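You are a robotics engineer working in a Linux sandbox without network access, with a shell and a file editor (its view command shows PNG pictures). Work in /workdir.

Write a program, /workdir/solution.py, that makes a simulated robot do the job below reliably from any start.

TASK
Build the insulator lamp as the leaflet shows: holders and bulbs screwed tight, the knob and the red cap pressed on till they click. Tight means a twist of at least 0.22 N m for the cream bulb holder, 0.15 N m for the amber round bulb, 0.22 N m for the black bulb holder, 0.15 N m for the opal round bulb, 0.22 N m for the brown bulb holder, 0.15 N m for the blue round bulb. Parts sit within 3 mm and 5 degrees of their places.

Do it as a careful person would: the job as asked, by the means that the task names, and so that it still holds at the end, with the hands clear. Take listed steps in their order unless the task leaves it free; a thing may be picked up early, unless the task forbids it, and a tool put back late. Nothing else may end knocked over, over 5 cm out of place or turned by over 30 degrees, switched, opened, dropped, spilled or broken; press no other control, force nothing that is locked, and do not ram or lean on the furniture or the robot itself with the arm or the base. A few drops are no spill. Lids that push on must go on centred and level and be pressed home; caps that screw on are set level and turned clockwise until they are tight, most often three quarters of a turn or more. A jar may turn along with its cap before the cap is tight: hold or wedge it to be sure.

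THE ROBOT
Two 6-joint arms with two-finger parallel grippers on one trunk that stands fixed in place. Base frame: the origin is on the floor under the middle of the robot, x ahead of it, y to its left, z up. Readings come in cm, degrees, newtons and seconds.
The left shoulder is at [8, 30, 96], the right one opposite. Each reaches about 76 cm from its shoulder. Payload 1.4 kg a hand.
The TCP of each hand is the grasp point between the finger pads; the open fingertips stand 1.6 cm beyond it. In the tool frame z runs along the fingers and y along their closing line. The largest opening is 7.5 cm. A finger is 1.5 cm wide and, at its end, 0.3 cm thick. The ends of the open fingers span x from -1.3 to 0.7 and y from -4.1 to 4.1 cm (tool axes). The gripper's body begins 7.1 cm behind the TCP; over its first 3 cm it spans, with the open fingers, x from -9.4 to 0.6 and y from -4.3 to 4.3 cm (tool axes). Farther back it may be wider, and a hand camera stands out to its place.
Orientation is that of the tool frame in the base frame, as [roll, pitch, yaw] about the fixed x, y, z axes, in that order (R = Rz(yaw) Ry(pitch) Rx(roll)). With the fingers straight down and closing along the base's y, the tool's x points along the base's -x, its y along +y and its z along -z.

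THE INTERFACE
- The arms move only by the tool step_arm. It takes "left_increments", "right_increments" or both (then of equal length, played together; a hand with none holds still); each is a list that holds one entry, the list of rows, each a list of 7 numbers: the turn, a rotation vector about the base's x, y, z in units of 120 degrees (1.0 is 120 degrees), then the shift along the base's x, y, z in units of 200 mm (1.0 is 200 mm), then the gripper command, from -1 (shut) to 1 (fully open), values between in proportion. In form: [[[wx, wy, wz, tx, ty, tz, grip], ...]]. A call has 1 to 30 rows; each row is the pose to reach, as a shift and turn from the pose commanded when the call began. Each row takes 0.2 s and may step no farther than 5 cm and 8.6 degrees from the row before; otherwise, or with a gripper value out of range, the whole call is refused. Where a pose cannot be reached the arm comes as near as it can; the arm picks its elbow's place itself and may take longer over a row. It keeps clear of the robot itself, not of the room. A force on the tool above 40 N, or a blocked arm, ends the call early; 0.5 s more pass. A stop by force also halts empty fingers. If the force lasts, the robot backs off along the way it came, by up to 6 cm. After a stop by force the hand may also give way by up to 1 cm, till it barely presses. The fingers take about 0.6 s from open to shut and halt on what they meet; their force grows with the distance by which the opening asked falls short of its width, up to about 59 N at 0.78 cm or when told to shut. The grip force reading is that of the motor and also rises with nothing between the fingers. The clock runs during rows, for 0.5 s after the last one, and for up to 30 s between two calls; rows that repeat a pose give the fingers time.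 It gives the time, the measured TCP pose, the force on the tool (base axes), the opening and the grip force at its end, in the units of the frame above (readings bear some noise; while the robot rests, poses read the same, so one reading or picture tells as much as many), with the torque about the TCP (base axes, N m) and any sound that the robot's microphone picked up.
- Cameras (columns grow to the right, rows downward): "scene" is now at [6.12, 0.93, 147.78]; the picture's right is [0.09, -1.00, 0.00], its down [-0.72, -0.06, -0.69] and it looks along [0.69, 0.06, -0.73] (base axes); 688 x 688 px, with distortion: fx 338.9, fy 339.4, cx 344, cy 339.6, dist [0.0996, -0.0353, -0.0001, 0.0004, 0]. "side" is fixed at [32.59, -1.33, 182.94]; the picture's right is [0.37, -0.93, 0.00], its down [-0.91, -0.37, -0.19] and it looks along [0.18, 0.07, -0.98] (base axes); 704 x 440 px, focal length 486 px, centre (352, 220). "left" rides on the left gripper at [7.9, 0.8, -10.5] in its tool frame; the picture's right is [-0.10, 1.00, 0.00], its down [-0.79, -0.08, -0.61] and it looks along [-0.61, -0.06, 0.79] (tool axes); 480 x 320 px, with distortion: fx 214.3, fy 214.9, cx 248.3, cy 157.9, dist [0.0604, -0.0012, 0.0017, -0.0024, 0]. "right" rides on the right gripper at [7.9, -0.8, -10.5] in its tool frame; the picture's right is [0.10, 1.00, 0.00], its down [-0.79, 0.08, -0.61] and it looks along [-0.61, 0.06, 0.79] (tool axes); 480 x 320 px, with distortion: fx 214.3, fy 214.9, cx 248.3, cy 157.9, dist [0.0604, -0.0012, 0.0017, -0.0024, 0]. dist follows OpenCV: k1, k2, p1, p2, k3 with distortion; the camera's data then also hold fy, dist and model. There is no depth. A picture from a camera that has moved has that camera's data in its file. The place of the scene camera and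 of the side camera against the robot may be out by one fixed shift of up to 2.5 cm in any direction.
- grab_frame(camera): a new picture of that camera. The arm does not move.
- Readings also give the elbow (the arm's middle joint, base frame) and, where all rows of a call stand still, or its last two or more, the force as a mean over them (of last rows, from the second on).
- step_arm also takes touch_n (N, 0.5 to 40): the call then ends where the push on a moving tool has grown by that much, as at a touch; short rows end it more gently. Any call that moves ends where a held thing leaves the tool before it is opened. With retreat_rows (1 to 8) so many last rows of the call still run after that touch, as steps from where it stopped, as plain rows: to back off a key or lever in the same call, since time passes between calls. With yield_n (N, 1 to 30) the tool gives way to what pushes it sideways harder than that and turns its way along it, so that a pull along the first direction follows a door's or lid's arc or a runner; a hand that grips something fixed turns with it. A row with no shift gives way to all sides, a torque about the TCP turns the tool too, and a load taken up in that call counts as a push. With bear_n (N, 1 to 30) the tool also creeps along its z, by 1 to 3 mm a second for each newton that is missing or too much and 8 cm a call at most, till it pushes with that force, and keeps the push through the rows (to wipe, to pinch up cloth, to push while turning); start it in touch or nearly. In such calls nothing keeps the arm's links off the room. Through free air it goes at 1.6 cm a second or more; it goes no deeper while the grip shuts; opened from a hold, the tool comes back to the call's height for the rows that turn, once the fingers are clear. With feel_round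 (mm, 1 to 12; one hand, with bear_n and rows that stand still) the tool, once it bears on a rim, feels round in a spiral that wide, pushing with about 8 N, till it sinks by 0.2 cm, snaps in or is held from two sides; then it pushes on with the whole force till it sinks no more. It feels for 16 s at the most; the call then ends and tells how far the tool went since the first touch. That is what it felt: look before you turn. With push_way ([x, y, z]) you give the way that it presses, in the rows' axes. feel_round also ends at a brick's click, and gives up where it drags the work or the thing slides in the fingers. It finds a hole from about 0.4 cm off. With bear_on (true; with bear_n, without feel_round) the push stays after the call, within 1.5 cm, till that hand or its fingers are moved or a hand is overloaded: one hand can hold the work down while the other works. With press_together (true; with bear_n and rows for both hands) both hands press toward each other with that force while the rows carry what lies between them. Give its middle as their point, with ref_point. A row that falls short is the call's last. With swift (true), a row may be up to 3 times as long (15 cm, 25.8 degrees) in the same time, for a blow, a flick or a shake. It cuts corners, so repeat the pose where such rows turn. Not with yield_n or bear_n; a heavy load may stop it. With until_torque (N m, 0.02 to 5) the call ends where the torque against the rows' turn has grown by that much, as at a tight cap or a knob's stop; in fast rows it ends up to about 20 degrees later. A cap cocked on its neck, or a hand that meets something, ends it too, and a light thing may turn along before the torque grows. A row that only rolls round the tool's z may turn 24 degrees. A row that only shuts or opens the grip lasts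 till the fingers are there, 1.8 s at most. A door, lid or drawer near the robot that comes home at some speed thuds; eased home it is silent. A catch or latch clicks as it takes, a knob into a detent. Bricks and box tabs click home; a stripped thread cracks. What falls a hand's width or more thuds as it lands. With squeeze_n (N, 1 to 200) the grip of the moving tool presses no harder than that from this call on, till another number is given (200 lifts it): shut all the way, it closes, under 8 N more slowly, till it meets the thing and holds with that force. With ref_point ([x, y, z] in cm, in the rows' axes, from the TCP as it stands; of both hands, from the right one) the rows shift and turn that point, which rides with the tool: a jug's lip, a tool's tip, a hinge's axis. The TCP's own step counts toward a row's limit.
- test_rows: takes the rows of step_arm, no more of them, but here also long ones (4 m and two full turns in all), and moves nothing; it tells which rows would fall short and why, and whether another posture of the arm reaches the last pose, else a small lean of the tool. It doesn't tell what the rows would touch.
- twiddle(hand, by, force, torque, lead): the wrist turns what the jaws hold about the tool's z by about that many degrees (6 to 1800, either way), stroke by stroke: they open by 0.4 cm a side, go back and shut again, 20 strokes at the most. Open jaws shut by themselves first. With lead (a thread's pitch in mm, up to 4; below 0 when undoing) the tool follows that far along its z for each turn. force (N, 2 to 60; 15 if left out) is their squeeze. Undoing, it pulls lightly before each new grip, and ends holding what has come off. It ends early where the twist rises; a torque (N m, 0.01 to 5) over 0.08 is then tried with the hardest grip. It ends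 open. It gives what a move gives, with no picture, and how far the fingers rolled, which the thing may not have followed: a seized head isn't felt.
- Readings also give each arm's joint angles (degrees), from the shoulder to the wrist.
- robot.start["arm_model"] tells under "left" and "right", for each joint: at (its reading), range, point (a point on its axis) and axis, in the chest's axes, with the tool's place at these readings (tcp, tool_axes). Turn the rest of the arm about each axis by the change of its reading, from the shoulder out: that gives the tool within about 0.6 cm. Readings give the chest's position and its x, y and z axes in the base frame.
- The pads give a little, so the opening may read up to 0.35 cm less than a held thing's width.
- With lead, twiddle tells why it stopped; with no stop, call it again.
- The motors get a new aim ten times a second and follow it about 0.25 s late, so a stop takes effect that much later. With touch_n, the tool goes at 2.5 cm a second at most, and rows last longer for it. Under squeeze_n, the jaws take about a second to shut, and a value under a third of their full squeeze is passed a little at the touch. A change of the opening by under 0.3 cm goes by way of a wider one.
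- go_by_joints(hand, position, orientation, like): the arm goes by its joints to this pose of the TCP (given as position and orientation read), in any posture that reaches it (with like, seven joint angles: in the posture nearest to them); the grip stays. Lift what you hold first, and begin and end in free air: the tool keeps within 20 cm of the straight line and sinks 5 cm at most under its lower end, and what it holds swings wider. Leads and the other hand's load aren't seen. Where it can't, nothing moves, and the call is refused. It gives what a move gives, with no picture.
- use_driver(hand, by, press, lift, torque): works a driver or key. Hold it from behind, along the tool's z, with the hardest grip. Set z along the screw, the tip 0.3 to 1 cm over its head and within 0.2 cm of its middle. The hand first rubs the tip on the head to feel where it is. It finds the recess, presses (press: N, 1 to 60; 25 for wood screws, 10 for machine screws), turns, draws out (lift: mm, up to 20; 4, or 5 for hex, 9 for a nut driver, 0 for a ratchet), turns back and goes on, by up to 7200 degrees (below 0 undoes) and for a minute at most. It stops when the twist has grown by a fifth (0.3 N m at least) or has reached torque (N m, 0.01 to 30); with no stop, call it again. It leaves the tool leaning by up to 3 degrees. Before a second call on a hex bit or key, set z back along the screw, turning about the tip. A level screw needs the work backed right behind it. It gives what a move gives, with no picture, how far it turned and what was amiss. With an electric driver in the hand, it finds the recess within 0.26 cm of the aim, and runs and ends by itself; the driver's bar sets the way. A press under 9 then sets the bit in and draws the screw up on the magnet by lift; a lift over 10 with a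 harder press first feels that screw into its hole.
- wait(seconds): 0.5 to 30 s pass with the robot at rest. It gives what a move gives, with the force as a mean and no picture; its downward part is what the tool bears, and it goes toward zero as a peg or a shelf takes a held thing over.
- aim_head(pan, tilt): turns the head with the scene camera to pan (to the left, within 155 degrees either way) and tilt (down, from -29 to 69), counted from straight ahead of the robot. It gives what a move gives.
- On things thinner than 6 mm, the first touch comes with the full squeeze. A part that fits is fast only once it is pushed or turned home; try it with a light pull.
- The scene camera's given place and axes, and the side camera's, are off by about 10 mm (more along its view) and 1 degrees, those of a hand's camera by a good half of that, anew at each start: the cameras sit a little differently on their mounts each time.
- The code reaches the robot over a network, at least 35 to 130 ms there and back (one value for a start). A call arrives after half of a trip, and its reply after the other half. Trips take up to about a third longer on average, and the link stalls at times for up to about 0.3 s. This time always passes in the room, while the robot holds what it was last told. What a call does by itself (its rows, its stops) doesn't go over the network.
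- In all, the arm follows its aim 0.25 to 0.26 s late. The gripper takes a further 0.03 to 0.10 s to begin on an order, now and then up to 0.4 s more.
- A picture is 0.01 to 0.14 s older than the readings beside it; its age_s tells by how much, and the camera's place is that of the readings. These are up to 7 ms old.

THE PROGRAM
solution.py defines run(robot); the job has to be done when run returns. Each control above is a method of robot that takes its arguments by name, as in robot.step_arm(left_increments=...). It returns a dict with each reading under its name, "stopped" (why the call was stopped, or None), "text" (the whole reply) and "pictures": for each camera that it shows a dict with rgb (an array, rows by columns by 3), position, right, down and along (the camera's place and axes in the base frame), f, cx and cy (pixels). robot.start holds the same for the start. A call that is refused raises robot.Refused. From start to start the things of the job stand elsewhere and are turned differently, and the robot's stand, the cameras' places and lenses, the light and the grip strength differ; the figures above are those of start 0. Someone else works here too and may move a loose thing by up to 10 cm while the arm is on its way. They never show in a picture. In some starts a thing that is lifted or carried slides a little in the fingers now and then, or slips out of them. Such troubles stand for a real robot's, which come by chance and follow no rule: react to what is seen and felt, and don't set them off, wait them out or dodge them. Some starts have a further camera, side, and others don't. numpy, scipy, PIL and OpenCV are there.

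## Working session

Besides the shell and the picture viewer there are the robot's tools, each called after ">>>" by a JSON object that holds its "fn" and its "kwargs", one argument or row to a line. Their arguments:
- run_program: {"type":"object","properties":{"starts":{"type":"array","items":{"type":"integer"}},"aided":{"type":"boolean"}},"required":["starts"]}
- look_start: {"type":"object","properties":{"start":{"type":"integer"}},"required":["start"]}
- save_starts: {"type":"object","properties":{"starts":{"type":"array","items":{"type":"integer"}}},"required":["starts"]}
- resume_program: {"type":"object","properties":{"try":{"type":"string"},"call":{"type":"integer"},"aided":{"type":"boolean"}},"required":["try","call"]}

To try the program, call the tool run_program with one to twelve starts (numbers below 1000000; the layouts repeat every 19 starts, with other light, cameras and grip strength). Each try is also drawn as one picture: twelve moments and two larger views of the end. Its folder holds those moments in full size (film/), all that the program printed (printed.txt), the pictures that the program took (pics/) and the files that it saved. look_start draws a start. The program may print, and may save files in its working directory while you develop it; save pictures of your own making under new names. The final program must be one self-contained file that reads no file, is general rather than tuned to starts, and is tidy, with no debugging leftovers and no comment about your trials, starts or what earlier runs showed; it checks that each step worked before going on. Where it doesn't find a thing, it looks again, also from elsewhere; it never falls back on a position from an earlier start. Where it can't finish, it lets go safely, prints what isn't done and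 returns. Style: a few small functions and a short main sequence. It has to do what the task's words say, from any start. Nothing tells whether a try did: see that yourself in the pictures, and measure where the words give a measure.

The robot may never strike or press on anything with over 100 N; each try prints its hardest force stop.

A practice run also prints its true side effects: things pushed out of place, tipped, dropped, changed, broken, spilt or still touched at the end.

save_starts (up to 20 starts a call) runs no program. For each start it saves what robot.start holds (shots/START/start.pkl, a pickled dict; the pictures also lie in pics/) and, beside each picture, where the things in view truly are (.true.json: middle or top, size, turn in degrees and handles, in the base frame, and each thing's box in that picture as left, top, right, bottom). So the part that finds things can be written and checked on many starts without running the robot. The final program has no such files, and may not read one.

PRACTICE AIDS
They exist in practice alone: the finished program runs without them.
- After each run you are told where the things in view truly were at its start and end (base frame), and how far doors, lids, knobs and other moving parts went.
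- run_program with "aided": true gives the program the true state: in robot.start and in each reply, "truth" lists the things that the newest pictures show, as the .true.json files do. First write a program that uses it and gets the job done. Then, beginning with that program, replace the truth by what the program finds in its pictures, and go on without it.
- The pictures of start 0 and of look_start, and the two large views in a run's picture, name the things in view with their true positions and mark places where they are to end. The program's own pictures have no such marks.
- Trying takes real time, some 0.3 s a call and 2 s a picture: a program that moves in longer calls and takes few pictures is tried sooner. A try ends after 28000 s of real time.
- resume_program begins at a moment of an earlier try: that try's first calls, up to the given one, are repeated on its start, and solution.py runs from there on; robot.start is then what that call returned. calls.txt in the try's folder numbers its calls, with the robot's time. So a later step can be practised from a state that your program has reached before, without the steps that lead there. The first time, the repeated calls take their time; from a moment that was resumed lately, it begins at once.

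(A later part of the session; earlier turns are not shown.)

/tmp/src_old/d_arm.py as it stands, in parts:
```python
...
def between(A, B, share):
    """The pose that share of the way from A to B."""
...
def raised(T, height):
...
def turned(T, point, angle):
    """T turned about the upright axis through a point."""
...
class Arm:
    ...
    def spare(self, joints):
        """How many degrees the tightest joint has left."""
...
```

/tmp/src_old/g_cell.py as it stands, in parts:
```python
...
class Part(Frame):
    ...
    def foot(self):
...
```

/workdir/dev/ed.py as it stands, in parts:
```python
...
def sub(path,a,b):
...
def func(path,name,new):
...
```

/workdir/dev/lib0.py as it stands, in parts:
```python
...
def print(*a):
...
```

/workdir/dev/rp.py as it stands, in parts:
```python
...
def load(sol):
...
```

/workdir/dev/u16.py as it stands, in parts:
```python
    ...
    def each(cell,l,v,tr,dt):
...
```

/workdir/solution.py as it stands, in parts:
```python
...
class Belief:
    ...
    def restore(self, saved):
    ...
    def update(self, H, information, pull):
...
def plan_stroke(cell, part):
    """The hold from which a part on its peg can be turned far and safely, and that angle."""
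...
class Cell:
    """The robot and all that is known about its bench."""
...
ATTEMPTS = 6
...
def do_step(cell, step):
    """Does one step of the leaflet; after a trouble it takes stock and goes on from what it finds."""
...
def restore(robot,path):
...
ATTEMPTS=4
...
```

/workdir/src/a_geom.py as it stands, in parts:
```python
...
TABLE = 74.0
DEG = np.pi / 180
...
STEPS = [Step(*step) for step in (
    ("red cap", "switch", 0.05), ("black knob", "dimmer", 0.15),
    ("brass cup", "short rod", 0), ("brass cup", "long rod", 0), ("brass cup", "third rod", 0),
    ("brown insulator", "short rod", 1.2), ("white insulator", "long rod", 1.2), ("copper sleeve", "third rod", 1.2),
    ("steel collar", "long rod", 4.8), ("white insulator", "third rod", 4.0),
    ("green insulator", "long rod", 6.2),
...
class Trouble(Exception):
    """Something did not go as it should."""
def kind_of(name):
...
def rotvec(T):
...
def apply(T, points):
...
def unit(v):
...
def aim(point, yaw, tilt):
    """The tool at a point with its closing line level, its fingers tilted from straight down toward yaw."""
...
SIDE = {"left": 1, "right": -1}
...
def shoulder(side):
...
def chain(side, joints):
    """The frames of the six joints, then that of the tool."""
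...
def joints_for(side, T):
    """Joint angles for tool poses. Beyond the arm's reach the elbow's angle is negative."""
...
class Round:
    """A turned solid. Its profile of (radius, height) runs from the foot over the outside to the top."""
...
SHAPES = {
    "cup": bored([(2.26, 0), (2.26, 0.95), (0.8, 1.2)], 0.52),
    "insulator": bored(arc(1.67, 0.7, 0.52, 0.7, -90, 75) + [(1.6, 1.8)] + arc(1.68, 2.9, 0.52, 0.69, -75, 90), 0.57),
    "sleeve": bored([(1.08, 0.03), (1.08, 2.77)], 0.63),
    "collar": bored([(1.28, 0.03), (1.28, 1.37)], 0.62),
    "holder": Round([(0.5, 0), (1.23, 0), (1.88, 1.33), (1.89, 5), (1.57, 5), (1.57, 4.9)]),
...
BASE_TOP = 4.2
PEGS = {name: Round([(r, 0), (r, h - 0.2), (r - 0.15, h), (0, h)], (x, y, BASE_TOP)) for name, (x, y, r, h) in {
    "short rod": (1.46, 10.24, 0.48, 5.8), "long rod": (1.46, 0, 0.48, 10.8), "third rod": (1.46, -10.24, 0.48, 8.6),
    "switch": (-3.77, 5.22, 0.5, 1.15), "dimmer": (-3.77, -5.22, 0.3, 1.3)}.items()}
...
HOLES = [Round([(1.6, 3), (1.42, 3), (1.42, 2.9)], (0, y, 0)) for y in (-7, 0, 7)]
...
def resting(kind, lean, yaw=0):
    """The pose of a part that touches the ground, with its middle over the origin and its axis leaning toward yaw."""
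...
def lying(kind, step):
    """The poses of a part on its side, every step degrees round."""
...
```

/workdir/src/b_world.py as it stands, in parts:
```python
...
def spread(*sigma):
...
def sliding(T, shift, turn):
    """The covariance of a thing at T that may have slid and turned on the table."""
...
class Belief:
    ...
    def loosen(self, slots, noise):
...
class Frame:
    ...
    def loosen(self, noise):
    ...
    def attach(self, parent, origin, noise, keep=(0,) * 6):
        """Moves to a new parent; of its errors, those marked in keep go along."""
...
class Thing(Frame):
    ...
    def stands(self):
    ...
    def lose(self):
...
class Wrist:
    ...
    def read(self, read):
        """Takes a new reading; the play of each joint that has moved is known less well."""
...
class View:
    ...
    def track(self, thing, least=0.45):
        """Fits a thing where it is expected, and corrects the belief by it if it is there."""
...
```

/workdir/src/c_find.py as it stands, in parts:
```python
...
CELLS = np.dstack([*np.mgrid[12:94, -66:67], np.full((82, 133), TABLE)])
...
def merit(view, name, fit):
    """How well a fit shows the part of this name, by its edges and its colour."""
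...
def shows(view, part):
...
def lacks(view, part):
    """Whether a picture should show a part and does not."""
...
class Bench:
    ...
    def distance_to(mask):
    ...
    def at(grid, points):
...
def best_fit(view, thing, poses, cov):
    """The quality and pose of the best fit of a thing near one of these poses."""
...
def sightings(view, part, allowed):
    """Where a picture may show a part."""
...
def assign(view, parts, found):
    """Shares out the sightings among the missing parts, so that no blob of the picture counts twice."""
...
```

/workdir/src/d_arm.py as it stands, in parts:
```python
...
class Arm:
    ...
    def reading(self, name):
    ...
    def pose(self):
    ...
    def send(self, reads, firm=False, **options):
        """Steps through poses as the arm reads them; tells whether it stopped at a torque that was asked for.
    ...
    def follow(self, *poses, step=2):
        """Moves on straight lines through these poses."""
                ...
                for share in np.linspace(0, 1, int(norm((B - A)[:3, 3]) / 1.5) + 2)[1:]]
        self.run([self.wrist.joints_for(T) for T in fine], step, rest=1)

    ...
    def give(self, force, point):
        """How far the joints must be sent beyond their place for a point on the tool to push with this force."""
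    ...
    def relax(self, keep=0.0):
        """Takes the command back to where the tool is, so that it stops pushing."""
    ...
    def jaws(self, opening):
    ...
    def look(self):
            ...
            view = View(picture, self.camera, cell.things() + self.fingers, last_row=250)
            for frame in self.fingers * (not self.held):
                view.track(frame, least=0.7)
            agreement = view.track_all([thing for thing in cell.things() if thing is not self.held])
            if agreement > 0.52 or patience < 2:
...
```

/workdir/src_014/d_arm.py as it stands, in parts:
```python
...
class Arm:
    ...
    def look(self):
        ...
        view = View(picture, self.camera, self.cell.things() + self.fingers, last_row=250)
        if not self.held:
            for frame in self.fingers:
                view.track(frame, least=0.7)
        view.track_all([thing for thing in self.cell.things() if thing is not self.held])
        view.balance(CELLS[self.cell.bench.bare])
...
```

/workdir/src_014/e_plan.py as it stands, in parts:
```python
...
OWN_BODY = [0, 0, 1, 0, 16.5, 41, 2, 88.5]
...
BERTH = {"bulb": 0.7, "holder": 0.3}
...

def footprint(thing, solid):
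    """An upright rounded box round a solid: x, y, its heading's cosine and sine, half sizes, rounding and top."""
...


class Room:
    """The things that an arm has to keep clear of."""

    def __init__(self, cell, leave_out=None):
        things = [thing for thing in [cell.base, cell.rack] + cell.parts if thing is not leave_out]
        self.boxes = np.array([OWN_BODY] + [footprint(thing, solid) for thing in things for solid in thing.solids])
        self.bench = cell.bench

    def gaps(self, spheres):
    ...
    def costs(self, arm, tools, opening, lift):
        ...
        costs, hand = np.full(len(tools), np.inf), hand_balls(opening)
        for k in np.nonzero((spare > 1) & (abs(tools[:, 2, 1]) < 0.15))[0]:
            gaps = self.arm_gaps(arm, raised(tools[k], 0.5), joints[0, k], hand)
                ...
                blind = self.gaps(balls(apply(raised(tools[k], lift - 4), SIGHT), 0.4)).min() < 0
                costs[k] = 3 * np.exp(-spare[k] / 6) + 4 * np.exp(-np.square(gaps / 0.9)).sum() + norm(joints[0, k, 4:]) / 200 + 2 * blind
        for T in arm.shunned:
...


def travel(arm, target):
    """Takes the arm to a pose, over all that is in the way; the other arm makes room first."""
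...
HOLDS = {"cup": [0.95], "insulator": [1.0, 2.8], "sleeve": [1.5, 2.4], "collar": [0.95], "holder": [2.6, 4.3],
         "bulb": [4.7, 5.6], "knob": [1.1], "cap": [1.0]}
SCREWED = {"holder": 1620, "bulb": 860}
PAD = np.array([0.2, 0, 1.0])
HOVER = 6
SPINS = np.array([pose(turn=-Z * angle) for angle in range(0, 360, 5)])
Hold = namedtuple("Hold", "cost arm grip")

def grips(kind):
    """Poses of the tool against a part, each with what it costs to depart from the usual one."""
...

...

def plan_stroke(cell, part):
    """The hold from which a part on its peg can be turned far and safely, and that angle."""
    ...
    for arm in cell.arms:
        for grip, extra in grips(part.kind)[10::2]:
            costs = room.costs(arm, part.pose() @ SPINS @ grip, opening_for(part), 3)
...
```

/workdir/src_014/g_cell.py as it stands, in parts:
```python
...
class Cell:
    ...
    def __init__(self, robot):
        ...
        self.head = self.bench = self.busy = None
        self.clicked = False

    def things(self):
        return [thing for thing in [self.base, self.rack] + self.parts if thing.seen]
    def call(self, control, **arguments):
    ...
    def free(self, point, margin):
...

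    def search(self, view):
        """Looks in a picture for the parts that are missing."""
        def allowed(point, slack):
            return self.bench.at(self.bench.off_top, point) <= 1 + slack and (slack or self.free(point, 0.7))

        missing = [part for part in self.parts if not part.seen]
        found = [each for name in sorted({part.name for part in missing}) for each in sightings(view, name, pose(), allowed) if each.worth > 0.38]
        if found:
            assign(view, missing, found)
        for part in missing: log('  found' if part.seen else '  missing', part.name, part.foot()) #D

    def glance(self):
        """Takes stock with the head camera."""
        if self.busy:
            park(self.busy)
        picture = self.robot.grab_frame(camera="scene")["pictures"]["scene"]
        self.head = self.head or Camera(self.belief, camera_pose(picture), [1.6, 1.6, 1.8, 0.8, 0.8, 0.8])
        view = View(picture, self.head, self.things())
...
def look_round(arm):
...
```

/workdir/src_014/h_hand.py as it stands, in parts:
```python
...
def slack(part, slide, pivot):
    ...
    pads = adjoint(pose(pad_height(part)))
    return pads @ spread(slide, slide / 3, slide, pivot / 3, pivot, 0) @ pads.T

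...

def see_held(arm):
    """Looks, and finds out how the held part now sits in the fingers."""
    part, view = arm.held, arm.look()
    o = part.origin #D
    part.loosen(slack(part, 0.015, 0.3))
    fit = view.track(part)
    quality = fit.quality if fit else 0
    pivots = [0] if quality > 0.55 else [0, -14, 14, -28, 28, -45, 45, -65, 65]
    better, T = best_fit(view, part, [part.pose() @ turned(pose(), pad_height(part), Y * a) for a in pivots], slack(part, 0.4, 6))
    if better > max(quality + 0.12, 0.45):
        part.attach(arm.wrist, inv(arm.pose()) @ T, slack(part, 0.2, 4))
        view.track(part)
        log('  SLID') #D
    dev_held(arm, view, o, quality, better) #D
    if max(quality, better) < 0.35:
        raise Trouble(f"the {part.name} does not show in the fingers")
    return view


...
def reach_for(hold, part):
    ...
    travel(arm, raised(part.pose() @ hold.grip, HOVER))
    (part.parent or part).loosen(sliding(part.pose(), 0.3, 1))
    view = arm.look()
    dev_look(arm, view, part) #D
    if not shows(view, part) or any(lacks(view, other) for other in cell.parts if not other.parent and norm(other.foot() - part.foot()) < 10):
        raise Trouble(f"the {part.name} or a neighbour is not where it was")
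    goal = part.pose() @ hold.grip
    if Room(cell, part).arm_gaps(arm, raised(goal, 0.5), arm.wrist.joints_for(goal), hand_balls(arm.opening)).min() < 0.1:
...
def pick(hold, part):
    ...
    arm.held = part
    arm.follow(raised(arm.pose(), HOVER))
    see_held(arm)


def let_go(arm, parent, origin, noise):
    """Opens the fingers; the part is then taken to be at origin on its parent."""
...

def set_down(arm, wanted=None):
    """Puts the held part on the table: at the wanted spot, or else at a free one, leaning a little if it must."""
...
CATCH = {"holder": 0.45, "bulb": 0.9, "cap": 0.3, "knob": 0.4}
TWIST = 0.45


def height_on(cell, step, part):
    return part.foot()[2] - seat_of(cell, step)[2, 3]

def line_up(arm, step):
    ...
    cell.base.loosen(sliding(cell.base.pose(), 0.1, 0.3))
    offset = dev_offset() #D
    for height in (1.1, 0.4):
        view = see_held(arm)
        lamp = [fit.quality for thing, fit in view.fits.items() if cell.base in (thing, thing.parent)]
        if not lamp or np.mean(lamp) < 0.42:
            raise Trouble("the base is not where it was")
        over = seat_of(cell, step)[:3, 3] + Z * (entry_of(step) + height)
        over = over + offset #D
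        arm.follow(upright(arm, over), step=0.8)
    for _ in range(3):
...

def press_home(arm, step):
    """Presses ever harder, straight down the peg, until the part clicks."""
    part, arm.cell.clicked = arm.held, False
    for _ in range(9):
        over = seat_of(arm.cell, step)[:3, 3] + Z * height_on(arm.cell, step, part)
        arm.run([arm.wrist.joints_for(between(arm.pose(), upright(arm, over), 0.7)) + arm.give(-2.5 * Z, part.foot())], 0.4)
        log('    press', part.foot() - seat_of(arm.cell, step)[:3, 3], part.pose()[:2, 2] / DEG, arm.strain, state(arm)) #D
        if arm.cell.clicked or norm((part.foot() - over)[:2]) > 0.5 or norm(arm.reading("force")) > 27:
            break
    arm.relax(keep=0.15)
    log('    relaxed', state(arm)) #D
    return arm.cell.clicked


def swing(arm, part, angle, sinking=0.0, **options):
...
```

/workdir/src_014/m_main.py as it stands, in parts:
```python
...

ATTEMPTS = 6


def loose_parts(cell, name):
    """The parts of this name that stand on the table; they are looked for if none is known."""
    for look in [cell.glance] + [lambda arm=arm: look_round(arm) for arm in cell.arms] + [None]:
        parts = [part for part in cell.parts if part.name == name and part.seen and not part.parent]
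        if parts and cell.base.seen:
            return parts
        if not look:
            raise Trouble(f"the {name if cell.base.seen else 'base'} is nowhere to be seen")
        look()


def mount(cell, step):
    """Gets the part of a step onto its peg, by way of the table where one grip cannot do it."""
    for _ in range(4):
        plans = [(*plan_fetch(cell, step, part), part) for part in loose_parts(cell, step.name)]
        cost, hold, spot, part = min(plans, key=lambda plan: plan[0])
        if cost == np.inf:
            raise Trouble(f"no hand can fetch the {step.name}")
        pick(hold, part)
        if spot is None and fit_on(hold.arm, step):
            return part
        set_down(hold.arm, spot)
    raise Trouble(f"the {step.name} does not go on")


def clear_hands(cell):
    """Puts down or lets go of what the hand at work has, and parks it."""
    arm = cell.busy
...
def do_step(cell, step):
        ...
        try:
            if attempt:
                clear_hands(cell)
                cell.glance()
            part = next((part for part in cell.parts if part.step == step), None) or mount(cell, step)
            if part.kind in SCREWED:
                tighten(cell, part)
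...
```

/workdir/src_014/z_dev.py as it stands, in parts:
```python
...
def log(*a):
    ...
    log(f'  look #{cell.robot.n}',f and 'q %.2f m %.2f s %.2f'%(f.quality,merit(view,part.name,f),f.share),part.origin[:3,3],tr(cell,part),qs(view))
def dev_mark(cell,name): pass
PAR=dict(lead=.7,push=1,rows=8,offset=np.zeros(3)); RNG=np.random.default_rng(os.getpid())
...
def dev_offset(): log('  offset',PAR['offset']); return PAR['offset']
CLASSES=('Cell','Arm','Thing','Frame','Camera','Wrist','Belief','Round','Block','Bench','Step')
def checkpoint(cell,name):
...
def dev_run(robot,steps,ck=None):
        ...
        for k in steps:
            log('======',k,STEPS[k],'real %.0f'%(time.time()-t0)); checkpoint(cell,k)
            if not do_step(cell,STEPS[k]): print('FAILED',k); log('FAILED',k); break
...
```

```bash
cd /workdir && cat > /tmp/e2.py <<'E'
import sys; sys.path.insert(0,'/workdir/dev')
from ed import *
func('d_arm.py','run','''
    def run(self, path, step=3.5, ease=0, **options):
        """Runs through a path of joint readings, at most step cm a row, and takes ease more rows to come to rest."""
        path = np.vstack([self.wrist.joints] + list(path))
        fine = np.vstack([np.linspace(a, b, int(abs(b - a).max() / 2) + 1, endpoint=False) for a, b in zip(path, path[1:])] + [path[-1]])
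        tools = [chain(self.side, joints)[-1] for joints in fine]
        cost = np.cumsum([0] + [max(norm((B - A)[:3, 3]) / step, norm(rotvec(B @ inv(A))) / min(7, 4 * step)) + 1e-6
                                for A, B in zip(tools, tools[1:])])
        marks = np.r_[np.linspace(0, cost[-1], int(cost[-1]) + 2)[1:], [cost[-1]] * ease]
        if ease:
            marks = np.convolve(marks, np.ones(ease) / ease)[:len(marks)]
        rows = np.transpose([np.interp(marks, cost, angles) for angles in fine.T])
        return self.send([chain(self.side, joints)[-1] for joints in rows], **options)
''')
sub('d_arm.py','step, rest=1)','step, ease=1)')
sub('d_arm.py','''            for frame in self.fingers * (not self.held):
                view.track(frame, least=0.7)
''','''            if not self.held:
                for frame in self.fingers:
                    view.track(frame, least=0.7)
''')
sub('e_plan.py','rest=2)','ease=4)')
func('e_plan.py','footprint','''
def footprint(T, solid, berth=0.0):
    """An upright rounded box round a solid at T: x, y, its heading's cosine and sine, half sizes, rounding and top."""
    centre, axis = apply(T, solid.centre), T[:3, 2]
    if isinstance(solid, Block):
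        return [*centre[:2], *T[:2, 0], *solid.half[:2], 0, centre[2] + solid.half[2]]
    lean = norm(axis[:2])
    return [*centre[:2], *unit(axis[:2] + 1e-6), lean * solid.height / 2, 0, solid.radius + berth,
            centre[2] + abs(axis[2]) * solid.height / 2 + lean * solid.radius + berth / 2]
''')
sub('e_plan.py','''    """The things that an arm has to keep clear of."""

    def __init__(self, cell, leave_out=None):
        things = [thing for thing in [cell.base, cell.rack] + cell.parts if thing is not leave_out]
        self.boxes = np.array([OWN_BODY] + [footprint(thing, solid) for thing in things for solid in thing.solids])
        self.bench = cell.bench
''','''    """The things that an arm has to keep clear of, now or once some steps are built."""

    def __init__(self, cell, *leave_out, built=()):
        boxes = [OWN_BODY] + [footprint(seat_of(cell, step), SHAPES[kind_of(step.name)]) for step in built]
        for thing in [cell.base, cell.rack] + cell.parts:
            berth = BERTH.get(thing.kind, 0) if thing.stands() and not thing.parent else 0
            boxes += [footprint(thing.pose(), solid, berth) for solid in thing.solids if thing not in leave_out]
        self.boxes, self.bench = np.array(boxes), cell.bench
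''')
sub('e_plan.py','''        for k in np.nonzero((spare > 1) & (abs(tools[:, 2, 1]) < 0.15))[0]:''','''        slant = abs(tools[:, 2, 1])
        for k in np.nonzero((spare > 1) & (slant < 0.5))[0]:''')
sub('e_plan.py','''                costs[k] = 3 * np.exp(-spare[k] / 6) + 4 * np.exp(-np.square(gaps / 0.9)).sum() + norm(joints[0, k, 4:]) / 200 + 2 * blind''',
'''                costs[k] = (3 * np.exp(-spare[k] / 6) + norm(joints[0, k, 4:]) / 200
                            + 4 * np.exp(-np.square(gaps / 0.9)).sum() + 2 * blind + 2 * slant[k])''')
s=open('/workdir/src/e_plan.py').read()
s=s[:s.index('def grips(kind):')]+'''def grips(kind, tilts=range(-130, 230, 5)):
    """Poses of the tool against a part, each with what it costs to depart from the usual one."""
    return [(aim(Z * height, 0, tilt) @ pose(-PAD), abs(tilt - 30) / 60 + np.clip(tilt - 40, 0, 40) / 20 / height + 0.4 * k)
            for k, height in enumerate(HOLDS[kind]) for tilt in tilts]


def opening_for(part, play=0.6):
    return 2 * (part.shape.radius + play)


def best_hold(room, arm, part, at, grip, lift=HOVER, sweep=0):
    """The best way round for a grip on a part that is at a pose and is to be turned clockwise by sweep."""
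    tools = at @ SPINS @ grip
    if tools[:, 2, 2].min() > -0.1:
        return Hold(np.inf, arm, grip)
    costs = room.costs(arm, tools, opening_for(part), lift)
    costs = np.mean([np.roll(costs, -k) for k in range(sweep // 5 + 1)], axis=0)
    return Hold(costs.min(), arm, SPINS[costs.argmin()] @ grip)


def seat_of(cell, step):
    return cell.base.pose() @ pose(PEGS[step.peg].at + Z * step.seat)


def entry_of(step):
    """How far above its seat a part meets its peg."""
    return 2.8 if kind_of(step.name) == "bulb" else PEGS[step.peg].height - step.seat


def seat_hold(room, arm, part, step, grip):
    return best_hold(room, arm, part, seat_of(arm.cell, step), grip, entry_of(step) + 3, 40 * (part.kind in SCREWED))


def free_spots(cell, origin, margin, most):
    """Poses on the bare table with room all round, the nearest to origin first."""
    bench = cell.bench
    spots = CELLS[::2, ::2][bench.distance_to(~bench.bare)[::2, ::2] > margin]
    chosen = []
    for spot in spots[np.argsort(norm(spots - origin, axis=1))]:
        if len(chosen) < most and spot[0] > 26 and all(norm(spot - other) > 5 for other in chosen) and cell.free(spot, margin):
            chosen.append(spot)
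    return [pose(spot) for spot in chosen]


def upright_rests(cell, part):
    """Where a part can be stood for a while: a bulb in the rack, all others on the table within reach of both hands."""
    if part.kind == "bulb":
        return [cell.rack.pose() @ pose(hole.at) for hole in HOLES if cell.rack.seen]
    return free_spots(cell, [32, 0, TABLE], 4, 8) + [spot for side in SIDE for spot in free_spots(cell, shoulder(side) + 28 * X, 4, 2)]


def lying_rests(cell, part):
    return [spot @ stance for side in SIDE for spot in free_spots(cell, shoulder(side) + 32 * X, 6, 2) for stance in lying(part.kind, 45)]


class Ways:
    """All ways of holding a part, with either arm, and what each of them costs at a place."""

    def __init__(self, cell, part, room):
        self.cell, self.part, self.room = cell, part, room
        self.ways = [(arm, grip) for arm in cell.arms for grip, _ in grips(part.kind)]
        self.extra = np.array([extra for _ in cell.arms for _, extra in grips(part.kind)])

    def hold(self, k, at):
        arm, grip = self.ways[k]
        return best_hold(self.room, arm, self.part, at, grip)

    def costs_at(self, at):
        return np.array([self.hold(k, at).cost for k in range(len(self.ways))])

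    def costs_on(self, step):
        return np.array([seat_hold(self.room, arm, self.part, step, grip).cost for arm, grip in self.ways]) + self.extra


def plan_fetch(cell, step, part, by_way_of_table=False):
    """The cost and the hold for picking a part up, and where it must be put down to change hands or grips, if at all."""
    ways = Ways(cell, part, Room(cell, part))
    fetch, place = ways.costs_at(part.pose()) + ways.extra / 3, ways.costs_on(step)
    onward, rests = place + 1000 * by_way_of_table, [None] * len(place)
    for rest in upright_rests(cell, part) + ([] if part.stands() else lying_rests(cell, part)):
        if (fetch + onward).min() > fetch.min() + place.min() + (3.5 if rest[2, 2] > 0.9 else 12):
            there = ways.costs_at(rest)
            leaning = np.minimum(np.roll(there, 3), np.roll(there, -3)) + (3 if rest[2, 2] > 0.9 and part.kind != "bulb" else np.inf)
            via = np.minimum(there, leaning) + 2 + (there + np.minimum(onward, place)).min()
            rests = [rest if new < old else kept for new, old, kept in zip(via, onward, rests)]
            onward = np.minimum(onward, via)
    k = (fetch + onward).argmin()
    return (fetch + onward)[k], ways.hold(k, part.pose()), rests[k]


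def cost_later(cell, step, part):
    """What it will cost to pick a part up when the steps before this one are built."""
    built, to_come = STEPS[:STEPS.index(step)], [each.name for each in STEPS[STEPS.index(step):]]
    gone = [other for other in cell.parts if other.name not in to_come or other.parent]
    return Ways(cell, part, Room(cell, part, *gone, built=built)).costs_at(part.pose()).min()


'''+s[s.index('def plan_stroke'):]
s=s.replace('grips(part.kind)[10::2]','grips(part.kind, range(10, 81, 10))')
open('/workdir/src/e_plan.py','w').write(s)

# ---- cell
sub('g_cell.py','''        self.clicked = False

    def things''','''        self.clicked, self.phantoms = False, []

    def things''')
func('g_cell.py','doubt','''
    def drop(self, part):
        """Gives up a loose part that is not where it was thought to be; that place is less credible from now on."""
        log('  drop', part.name, part.foot()) #D
        self.phantoms.append((part.name, part.pose()))
        part.lose()

    def doubt(self, view):
        """Gives up the loose parts that a picture should show and does not."""
        for part, fit in view.fits.items():
            if part in self.parts and not part.parent and fit.share > 0.75 and lacks(view, part):
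                log('  doubt', part.name, part.foot(), '%.2f %.2f' % (fit.quality, merit(view, part.name, fit))) #D
                part.lose()
                view.things.remove(part)
''')
func('g_cell.py','search','''
    def search(self, view):
        """Looks in a picture for the parts that are missing."""
        def allowed(point, slack):
            return self.bench.at(self.bench.off_top, point) <= 1 + slack and (slack or self.free(point, 0.7))

        def credible(sighting):
            errors = sum(name == sighting.name and norm((T - sighting.pose)[:3, 2:]) < 1 for name, T in self.phantoms)
            return sighting.worth > 0.38 + 0.1 * errors

        missing = [part for part in self.parts if not part.seen]
        kinds = {(part.name, part.lost): part for part in missing}
        found = [each for part in kinds.values() for each in sightings(view, part, allowed) if credible(each)]
        if found:
            assign(view, missing, found)
        for part in missing: log('  found' if part.seen else '  missing', part.name, part.foot(), part.pose()[:3, 2], part.seen and tr(self, part)) #D
''')

# ---- hand
func('h_hand.py','see_held','''
def see_held(arm):
    """Looks, and finds out how the held part now sits in the fingers; gives the view and whether the part shows."""
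    part, view = arm.held, arm.look()
    o = part.origin #D
    part.loosen(slack(part, 0.015, 0.3))
    fit = view.track(part)
    quality = better = fit.quality if fit else 0
    if quality < 0.63:
        pivots = [0] if quality > 0.55 else [0, -14, 14, -28, 28, -45, 45, -65, 65]
        better, T = best_fit(view, part, [part.pose() @ turned(pose(), pad_height(part), Y * a) for a in pivots], slack(part, 0.4, 6))
    if better > max(quality + 0.11, 0.45):
        part.attach(arm.wrist, inv(arm.pose()) @ T, slack(part, 0.2, 4))
        view.track(part)
        log('  SLID') #D
    dev_held(arm, view, o, quality, better) #D
    return view, max(quality, better) > 0.35
''')
sub('h_hand.py','spread(slide, slide / 3, slide, pivot / 3, pivot, 0)','spread(slide / 1.6, slide / 3, slide, pivot / 3, pivot, 0)')
sub('h_hand.py','''    (part.parent or part).loosen(sliding(part.pose(), 0.3, 1))
''','''    (part.parent or part).loosen(sliding((part.parent or part).pose(), 0.3, 1 if part.stands() else 6))
''')
sub('h_hand.py','''    if not shows(view, part) or any(lacks(view, other) for other in cell.parts if not other.parent and norm(other.foot() - part.foot()) < 10):
        raise Trouble(f"the {part.name} or a neighbour is not where it was")
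''','''    gone = [other for other in cell.parts if not other.parent and norm(other.foot() - part.foot()) < 10 and lacks(view, other)]
    for other in gone:
        cell.drop(other)
        view.things.remove(other)
    if gone or not shows(view, part):
        cell.search(view)
        raise Trouble(f"the {(gone + [part])[0].name} is not where it was")
''')
sub('h_hand.py','''    arm.follow(raised(arm.pose(), HOVER))
    see_held(arm)
''','''    arm.follow(raised(arm.pose(), HOVER))
    dev_lifted(arm) #D
    if not see_held(arm)[1]:
        raise Trouble(f"the {part.name} does not show in the fingers")
''')
func('h_hand.py','set_down','''
def place_for(arm, wanted):
    """Where and with what pose of the tool to put the held part down: as wanted if that can be, leaning if it must."""
    part, cell = arm.held, arm.cell
    room, leans = Room(cell, part), [0] if part.kind == "bulb" else [0, 7, -7, 15, -15, 20, -20]
    for rests in ([] if wanted is None else [wanted], upright_rests(cell, part), lying_rests(cell, part)):
        options = [(best_hold(room, arm, part, rest, resting(part.kind, lean) @ inv(part.origin)), abs(lean), rest)
                   for rest in rests for lean in (leans if rest[2, 2] > 0.9 else [0])]
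        if any(hold.cost < np.inf for hold, _, _ in options):
            hold, lean, rest = min(options, key=lambda each: each[0].cost + each[1] / 5)
            log('SET DOWN', part.name, rest[:3, 3], rest[:3, 2], 'cost %.2f' % hold.cost, lean, rest is wanted, tilt_yaw(rest @ hold.grip)) #D
            return rest, rest @ hold.grip
    raise Trouble(f"there is no place to put the {part.name}")


def set_down(arm, wanted=None):
    """Puts the held part down to rest."""
    part, (rest, tool) = arm.held, place_for(arm, wanted)
    place = tool @ part.origin
    travel(arm, raised(tool, HOVER))
    for height in (3.5, 0.5):
        see_held(arm)
        arm.follow(raised(place, height) @ inv(part.origin), step=1.2)
    for _ in range(3):
        above = part.foot()[2] - place[2, 3]
        if above > 0.05:
            arm.strain[:] = 0
            arm.follow(raised(arm.pose(), -min(above + 0.1, 0.6)), step=0.3)
    log('  down', part.foot(), part.pose()[:3, 2], arm.strain, state(arm)) #D
    arm.strain[:] = 0
    rest = pose((part.foot() - place[:3, 3]) * [1, 1, 0]) @ rest
    let_go(arm, None, rest, sliding(rest, 0.2, 3))
    withdraw(arm, part)
''')
sub('h_hand.py','''        view = see_held(arm)
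        lamp = [fit.quality for thing, fit in view.fits.items() if cell.base in (thing, thing.parent)]
        if not lamp or np.mean(lamp) < 0.42:
            raise Trouble("the base is not where it was")
        over = seat_of(cell, step)[:3, 3] + Z * (entry_of(step) + height)
        over = over + offset #D
''','''        view, shown = see_held(arm)
        lamp = [fit.quality for thing, fit in view.fits.items() if cell.base in (thing, thing.parent)]
        if not shown or not lamp or np.mean(lamp) < 0.42:
            raise Trouble(f"the {'base' if shown else arm.held.name} is not where it was")
        over = seat_of(cell, step)[:3, 3] + Z * (entry_of(step) + height)
''')
sub('h_hand.py','    offset = dev_offset() #D\n','')
sub('h_hand.py','''TWIST = 0.45
''','''TWIST = 0.45
# Where a peg is felt for, away from the shoulder and across; a part that misses it skids away from the shoulder.
PROBES = [(-0.15, 0), (-0.35, 0), (-0.2, 0.22), (-0.2, -0.22), (0.15, 0), (-0.6, 0),
          (-0.4, 0.4), (-0.4, -0.4), (0, 0.42), (0, -0.42), (0.4, 0.12), (0.4, -0.12)]
''')
func('h_hand.py','wiggle','''
def wiggle(arm, foot, radius, by_way_of=()):
    """Sends the held part to foot; with a radius it goes round a circle there, pushing down lightly."""
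    circle = [foot + radius * spoke for spoke in Round.SPOKES[::6]] if radius else []
    joints = arm.wrist.joints_for(np.array([upright(arm, point) for point in [*by_way_of, *circle, foot]]))
    joints[len(by_way_of):] += arm.give(-1.5 * Z, foot) * bool(radius)
    arm.send([chain(arm.side, each)[-1] for each in joints], firm=True)
''')
func('h_hand.py','sink','''
def slide_down(arm, step, spot, outward):
    """Lowers the held part from spot, wiggling it ever wider where it catches; tells whether it went down its peg."""
    part, entry, catch = arm.held, entry_of(step), CATCH.get(arm.held.kind, 0)
    wiggle(arm, spot + Z * (entry - 0.55), 0.2, [np.r_[part.foot()[:2], spot[2] + entry + 0.7]] + [spot + Z * (entry + h) for h in (0.7, 0.35, 0)])
    height, radius = entry, 0.2
    while radius < 0.9:
        before, height = height, height_on(arm.cell, step, part)
        log('    sink', part.foot() - seat_of(arm.cell, step)[:3, 3], 'out %.2f r %.1f' % ((part.foot() - spot) @ outward, radius), arm.reading('force'), part.pose()[:2, 2] / DEG) #D
        if height < catch + 0.3:
            return norm((part.foot() - seat_of(arm.cell, step)[:3, 3])[:2]) < 0.85
        if height < entry - 0.5:
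            spot = np.r_[part.foot()[:2], spot[2]]
        elif (part.foot() - spot) @ outward > 0.3 + 0.2 * (height < entry - 0.25):
            return False
        radius = 0 if height < before - 0.3 else radius + 0.15
        wiggle(arm, spot + Z * max(height - (0.7 if height > entry - 1.2 else 2.5), catch - 0.1), radius)
    return False


def sink(arm, step):
    """Feels for the peg round where it is seen and lowers the held part on it; tells whether it is down."""
    seat = seat_of(arm.cell, step)[:3, 3]
    outward = unit((seat - shoulder(arm.side)) * [1, 1, 0])
    for out, across in PROBES:
        log('   probe', out, across) #D
        if slide_down(arm, step, seat + out * outward + across * np.cross(Z, outward), outward):
            see_held(arm)
            return arm.cell.clicked or arm.held.pose()[2, 2] > 0.97 and height_on(arm.cell, step, arm.held) < CATCH.get(arm.held.kind, 0) + 0.8
        if height_on(arm.cell, step, arm.held) < entry_of(step) - 1:
            break
    return False
''')
func('h_hand.py','press_home','''
def press_home(arm, step):
    """Presses ever harder, straight down the peg, until the part clicks."""
    part, spot = arm.held, arm.held.foot()
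    for _ in range(9):
        over = np.r_[spot[:2], part.foot()[2]]
        if arm.cell.clicked or norm(part.foot() - over) > 0.5 or norm(arm.reading("force")) > 27:
            break
        arm.run([arm.wrist.joints_for(between(arm.pose(), upright(arm, over), 0.7)) + arm.give(-2.5 * Z, part.foot())], 0.4)
        log('    press', part.foot() - seat_of(arm.cell, step)[:3, 3], part.pose()[:2, 2] / DEG, arm.strain, state(arm)) #D
    arm.relax(keep=0.15)
    log('    relaxed', state(arm)) #D
    return arm.cell.clicked
''')
func('h_hand.py','fit_on','''
def on_peg(step, left):
    """The pose on the base of a part that is left so far above its seat, and its covariance."""
    return pose(PEGS[step.peg].at + Z * (step.seat + left)), spread(0.05, 0.05, 0.1, 0.3, 0.3, 0)


def landed_on(arm, step, part):
    """Looks whether a part that has slipped out of the fingers has come down on its peg."""
    arm.relax()
    arm.jaws(opening_for(part, 0.5))
    arm.follow(raised(arm.pose(), max(TABLE + BASE_TOP + step.seat + entry_of(step) + 5 - arm.pose()[2, 3], 2)))
    part.attach(arm.cell.base, *on_peg(step, CATCH.get(part.kind, 0)))
    part.seen = True
    view = arm.look()
    dev_look(arm, view, part) #D
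    if not shows(view, part):
        part.lose()
    elif part.kind not in PRESSED or arm.cell.clicked:
        part.step = step


def fit_on(arm, step):
    """Puts the held part on its peg. Gives up, with the part in the hand, if this grip cannot do it."""
    cell, part = arm.cell, arm.held
    fasten = start_thread if part.kind in SCREWED else press_home if part.kind in PRESSED else None
    for _ in range(2):
        hold = seat_hold(Room(cell, part), arm, part, step, inv(part.origin))
        log('FIT', step, 'cost %.2f' % hold.cost, tilt_yaw(seat_of(cell, step) @ hold.grip)) #D
        if hold.cost == np.inf:
            break
        travel(arm, raised(seat_of(cell, step) @ hold.grip, entry_of(step) + 2.5))
        cell.clicked = False
        try:
            line_up(arm, step)
            if sink(arm, step) and (not fasten or fasten(arm, step)):
                let_go(arm, cell.base, *on_peg(step, CATCH[part.kind] if part.kind in SCREWED else 0))
                part.step = step if cell.clicked or part.kind not in PRESSED else None
                withdraw(arm, part)
                return True
        except Trouble:
            if not part.seen:
                landed_on(arm, step, part)
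            raise
        arm.relax()
        arm.follow(raised(arm.pose(), max(entry_of(step) + 2 - height_on(cell, step, part), 0)), step=1)
        see_held(arm)
    return False
''')
sub('e_plan.py','''SCREWED = {"holder": 1620, "bulb": 860}
''','''SCREWED = {"holder": 1620, "bulb": 860}
PRESSED = ("cap", "knob")
''')
# ---- main
s=open('/workdir/src/m_main.py').read()
s=s.replace('ATTEMPTS = 6','ATTEMPTS = 8')
open('/workdir/src/m_main.py','w').write(s)
func('m_main.py','loose_parts','''
def loose_parts(cell, name):
    """The parts of this name that are not yet home; they are looked for, from ever more sides, if none is known."""
    for look in [cell.glance] + [lambda arm=arm: look_round(arm) for arm in cell.arms] + [None]:
        parts = [part for part in cell.parts if part.name == name and not part.step]
        if any(part.seen for part in parts) and cell.base.seen:
            return [part for part in parts if part.seen]
        if not look:
            raise Trouble(f"the {name if cell.base.seen else 'base'} is nowhere to be seen")
        for part in parts:
            part.lost = True
        look()


def clear_the_way(cell, step):
    """Brings forward the parts that the growing lamp would put out of reach."""
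    last_steps = {later.name: later for later in STEPS[STEPS.index(step) + 1:]}
    for part in cell.parts:
        if part.name in last_steps and part.seen and not part.parent and norm(part.foot() - cell.base.foot()) < 26:
            later = cost_later(cell, last_steps[part.name], part)
            if later > 6:
                cost, hold, rest = plan_fetch(cell, last_steps[part.name], part, by_way_of_table=True)
                log('  endangered', part.name, part.foot(), '%.1f now %.1f of %.1f' % (later, hold.cost, cost)) #D
                if rest is not None and hold.cost < min(later - 2, 12):
                    pick(hold, part)
                    set_down(hold.arm, rest)
''')
func('m_main.py','mount','''
def mount(cell, step):
    """Gets the part of a step onto its peg, by way of the table where one grip cannot do it."""
    for _ in range(6):
        plans = [(*plan_fetch(cell, step, part), part) for part in loose_parts(cell, step.name)]
        cost, hold, rest, part = min(plans, key=lambda plan: plan[0])
        if cost == np.inf:
            raise Trouble(f"no hand can fetch the {step.name}")
        pick(hold, part)
        if rest is not None or not fit_on(hold.arm, step):
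            set_down(hold.arm, rest)
        if part.step:
            return part
    raise Trouble(f"the {step.name} does not go on")
''')
sub('m_main.py','''            if attempt:
                clear_hands(cell)
                cell.glance()
            part = next((part for part in cell.parts if part.step == step), None) or mount(cell, step)
''','''            if attempt or not all(part.seen for part in cell.parts):
                clear_hands(cell)
                cell.glance()
            if not attempt:
                clear_the_way(cell, step)
            part = next((part for part in cell.parts if part.step == step), None) or mount(cell, step)
''')
s=open('/workdir/src/z_dev.py').read()
a=s.index("def dev_mark"); b=s.index("CLASSES=")
s=s[:a]+'''DROP={}; STEP=[0]
def dev_lifted(arm):
    if DROP.pop(STEP[0],None) is not None:
        log('DEV DROP',arm.held.name); o=arm.opening; arm.opening=7.5; arm.cell.call('step_arm',**{arm.side+'_increments':[[[0,0,0,0,0,0,1.0]]]}); arm.cell.call('wait',seconds=1); arm.jaws(0)
'''+s[b:]
s=s.replace("log('======',k,","STEP[0]=k; log('======',k,")
open('/workdir/src/z_dev.py','w').write(s)
E
python /tmp/e2.py && ./mk.sh dev/r.py && cat dev/core.py
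```

```text
import os; os.environ['OMP_NUM_THREADS']='1'; os.environ['OPENBLAS_NUM_THREADS']='1'
import glob,pickle,time,sys
for f in sorted(glob.glob('/workdir/src/[a-y]_*.py')): exec(compile(open(f).read(),f,'exec'))
cv2.setNumThreads(1)
np.set_printoptions(precision=2,suppress=True,linewidth=170)
from vw import sheet
def overlay(view,things,s=2,col=(255,0,255),rgb=None):
    im=cv2.resize(np.clip(view.rgb,0,255).astype(np.uint8) if rgb is None else rgb,None,fx=s,fy=s,interpolation=cv2.INTER_CUBIC)
    for t in things:
        if not t.solids: continue
        m,sp,sh=view.outline(t,t.pose())
        if len(m)==0: continue
        for u,v in (view.project(apply(inv(view.camera.pose())@t.pose(),m))+.5)*s-.5:
            cv2.circle(im,(int(round(u)),int(round(v))),0 if s<3 else 1,col,-1)
    return im
```

```bash
cd /workdir && cat > dev/u19.py <<'E'
"offline plan check of all layouts from ck_0 checkpoints"
import os; os.environ['OMP_NUM_THREADS']='1'; os.environ['OPENBLAS_NUM_THREADS']='1'
import sys,glob,time,pickle,numpy as np; sys.path.insert(0,'/workdir/dev'); import rp
G=rp.load('/workdir/solution.py'); ns=G.ns; Z=G.Z; norm=np.linalg.norm
class R: n=0; start={}; truth=None
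def get(st):
    fs=glob.glob(f'/workdir/runs/*_start{st}/ck_0_*.pkl')+glob.glob(f'/workdir/runs/cks/ck_{st}_*.pkl')
    if not fs:
        S,L=pickle.load(open(f'/workdir/runs/010_start{st}/log.pkl','rb')); r=R(); r.start=S; r.wait=lambda **k:dict(S,stopped=None); cell=G.Cell(r)
        for l in L:
            r.grab_frame=lambda camera:dict(pictures={camera:l['pic']})
            if l['cam']=='scene': cell.glance()
            else: v=cell.arms[l['cam']=='right'].look(); cell.doubt(v); cell.search(v)
        os.makedirs('/workdir/runs/cks',exist_ok=True); os.chdir('/workdir/runs/cks'); CK(cell,st); os.chdir('/tmp/fk'); return cell
    cell=G.restore(R(),fs[-1]); cell.phantoms=[]
    for p in cell.parts: p.lost=False; p.solids=[G.SHAPES[p.kind]]; p.shape=p.solids[0]
    return cell
_n={}; exec(compile(open('/workdir/solution.py').read(),'s','exec'),_n); import types; CK=types.FunctionType(_n['checkpoint'].__code__,ns)
OUT=[]
def ty(T): return G.tilt_yaw(T).split()[1]
def pick(hold,part):
    OUT.append(f"{part.kind[:3]} {hold.arm.side[0].upper()}{ty(part.pose()@hold.grip)}:{hold.cost:.1f}"+(str(part.foot()[:2].round()) if hold.cost>4 else '')); hold.arm.held=part; part.was=part.pose()
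    T=np.linalg.inv(hold.grip); ax=G.unit(T[:3,2]*[1,0,1]); part.parent=hold.arm.wrist; part.origin=G.pose(T[:3,3]*[1,0,1],G.Y*np.degrees(np.arctan2(ax[0],ax[2])))
def set_down(arm,wanted=None):
    part=arm.held; rest,tool=G.place_for(arm,wanted); OUT[-1]+='>%s%s'%(rest[:2,3].round(),'' if rest[2,2]>.9 else 'L'); part.parent=None; part.origin=rest; arm.held=None
def fit_on(arm,step):
    part=arm.held; h=G.seat_hold(G.Room(arm.cell,part),arm,part,step,np.linalg.inv(part.origin)); OUT[-1]+='=%.1f'%h.cost
    if h.cost==np.inf: return False
    part.parent=arm.cell.base; part.origin=G.on_peg(step,0)[0]; part.step=step; arm.held=None; return True
def tighten(cell,part):
    h,sw=G.plan_stroke(cell,part); OUT[-1]+=f"({h.arm.side[0].upper()}{ty(part.pose()@h.grip)},{sw},{h.cost:.1f})" if h else '(NONE)'
ns.update(pick=pick,set_down=set_down,fit_on=fit_on,tighten=tighten,clear_hands=lambda c:0,look_round=lambda a:0,ATTEMPTS=1)
if __name__=='__main__':
  for st in map(int,sys.argv[1:]):
    cell=get(st); cell.glance=lambda:0; OUT.clear(); t=time.time()
    for step in G.STEPS:
        if not G.do_step(cell,step): OUT.append('FAILED '+step.name)
    print(st,st%19,cell.base.foot()[:2].round(),' | '.join(OUT),'%.0fs'%(time.time()-t),flush=True)
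E
(python dev/u19.py 19 20 21 22 23 24 25 26 27 28 > /tmp/p1.txt 2>&1 &) ; timeout 560 python dev/u19.py 29 30 31 32 33 34 35 36 37 > /tmp/p2.txt 2>&1; sleep 5; cat /tmp/p1.txt /tmp/p2.txt
```

```text
19 0 [63. 10.] cap L30:1.1=3.7 | kno L30:0.9=1.6 | cup L30:1.4=1.3 | cup L50:1.5=1.5 | cup L50:3.2=1.4 | ins L35:0.0=0.0 | ins L40:0.0=0.2 | sle R50:0.2=0.8 | col L40:1.3=1.7 | ins L50:0.0=0.0 | ins L40:0.0=0.2 | hol L45:0.1=0.1(L50,120,3.1) | hol L45:0.0=0.1(L60,100,3.5) | hol L50:0.0=0.4(R70,90,4.0) | bul R35:0.0>[ 62. -13.] | bul L60:0.4=0.1(L50,110,3.3) | bul L50:0.0=0.1(L70,110,3.5) | bul R60:7.8[ 75. -11.]=0.1(R80,100,3.7) 122s
20 1 [48. -2.] cap R15:0.9=3.4 | kno L15:0.9=1.6 | cup L35:1.3=1.2 | cup L50:1.9=1.4 | cup L35:1.8=1.5 | ins L35:0.0=0.0 | ins L30:0.0=0.1 | sle R30:1.4=0.8 | col L25:1.3=1.6 | ins L-25:0.2=0.6 | ins R30:0.1=0.0 | hol R-30:0.1=1.1(R30,150,2.3) | hol L30:0.0=0.1(R40,130,2.6) | hol R30:0.5=0.2(L30,150,2.3) | bul R30:0.2=0.1(R30,150,2.4) | bul R30:0.0=0.2(R40,120,2.9) | bul R35:0.1=1.0(L30,140,2.7) 113s
21 2 [56. 11.] cap L30:1.4=3.7 | kno L30:1.0=1.5 | cup L25:1.2=1.1 | cup R50:1.4=1.6 | cup L35:1.4=1.7 | ins L30:0.0=0.0 | ins L35:0.0=0.1 | sle L40:0.1=0.7 | col L30:1.3=1.7 | ins L40:0.0=0.0 | ins L35:0.2=0.0 | hol L40:0.3=0.1(L40,130,2.4) | hol L35:0.0=0.1(L50,120,2.8) | hol R40:0.0=0.1(R60,120,3.2) | bul L40:0.0=0.1(L40,120,2.7) | bul L40:0.0=0.2(L60,110,3.0) | bul R45:0.0=0.1(R70,120,3.2) 126s
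22 3 [48. 10.] cap L0:1.0=3.1 | kno R30:1.0=1.5 | cup L10:1.0=1.0 | cup L50:1.4=1.5 | cup L35:1.4=1.5 | ins L30:0.0=0.0 | ins L30:0.0=0.1 | sle L30:0.1=0.7 | col L30:2.2=1.6 | ins L30:0.0=0.0 | ins L30:0.2=0.0 | hol L30:0.1=0.1(L30,150,2.1) | hol L40:0.3=0.1(L30,140,2.3) | hol R30:0.4=0.1(R40,130,2.7) | bul L35:0.0=0.1(L30,150,2.2) | bul R50:0.0=0.1(L40,130,2.5) | bul R35:0.0=0.1(R50,120,2.9) 185s
29 10 [41. 18.] cap L0:1.2=3.1 | kno R50:1.9=1.6 | cup L0:0.9=0.8 | cup R50:1.7=1.5 | cup L-35:8.8[21. 27.]=2.6 | ins L30:0.0=0.0 | ins L30:0.0=0.1 | sle R30:0.3=0.9 | col L5:1.0=1.3 | ins L30:0.0=0.0 | ins L30:0.3=0.0 | hol L60:4.2[ 24. -14.]=0.4(L30,150,2.1) | hol L40:0.7=0.1(L30,150,2.1) | hol L30:0.1=0.1(L20,150,2.1) | bul L60:1.4=0.2(L30,150,2.1) | bul L35:0.3=0.1(L30,150,2.2) | bul R35:0.0=0.1(L20,150,2.5) 166s
30 11 [53. 10.] cap R40:1.4=3.9 | kno L30:0.9=1.5 | cup L20:1.2=1.1 | cup L50:1.4=1.6 | cup L35:1.4=1.6 | ins L30:0.0=0.0 | ins L30:0.0=0.1 | sle L30:3.0=1.2 | col L30:1.3=1.6 | ins L45:0.0=0.0 | ins L35:0.0=0.0 | hol L50:0.6=0.1(L30,140,2.2) | hol L40:0.3=0.1(L40,120,2.6) | hol R35:0.0=0.1(R60,120,3.1) | bul R40:0.0>[ 53. -13.] | bul L40:0.4=0.1(L40,130,2.5) | bul R55:0.2=0.2(L50,120,2.8) | bul R40:0.0=0.2(R60,110,3.2) 57s
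steel collar: no hand can fetch the steel collar
31 12 [54.  5.] cap R30:1.1=3.7 | kno R30:0.9=1.5 | cup L30:1.3=1.2 | cup L50:1.4=1.5 | cup L40:1.4=2.0 | ins L30:0.0=0.0 | ins L40:0.0=0.0 | sle R30:0.2=0.9 | FAILED steel collar | ins L45:0.0=0.0 | ins L35:0.0=0.1 | hol L30:0.0=0.1(L40,130,2.5) | hol R40:0.2=0.2(L50,110,2.9) | hol R30:0.0=0.1(R40,120,2.7) | bul L45:0.3=0.1(L40,120,2.7) | bul R45:0.4=0.3(L50,100,3.1) | bul R40:0.0=0.1(R50,120,3.1) 85s
black holder: no hand can fetch the black holder
32 13 [58.  5.] cap L30:1.3=3.7 | kno R30:0.9=1.5 | cup L30:1.3=1.2 | cup L50:1.7=1.5 | cup L50:5.3[58. 25.]=1.4 | ins L30:0.0=0.1 | ins L40:0.0=0.2 | sle R35:0.3=1.0 | col L40:1.3=1.7 | ins L50:0.0=0.1 | ins L40:0.0=0.2 | hol L30:0.0=0.2(L50,120,2.8) | FAILED black holder | hol R40:0.1=0.1(R60,120,3.2) | bul R65:0.1=0.4(L60,120,2.8) | bul R65:2.1=0.1(L60,90,3.4) | bul R45:0.0=0.1(R60,110,3.3) 117s
33 14 [55. -6.] cap R20:1.0=3.5 | kno R30:1.0=1.5 | cup L30:1.3=1.2 | cup R50:1.5=1.5 | cup R35:1.5=1.6 | ins L30:0.2=0.0 | ins L40:0.0=0.2 | sle R40:0.3=0.9 | col R30:1.3=1.7 | ins L55:0.1=0.1 | ins R35:0.0=0.0 | hol R40:0.4=0.2(L40,120,2.6) | hol R40:0.2=0.1(R50,110,3.1) | hol R30:0.0=0.1(R40,130,2.8) | bul R45:0.5=0.3(L50,120,2.8) | bul R40:0.1=0.2(R60,110,3.2) | bul R30:0.0=0.2(R40,100,3.2) 118s
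```

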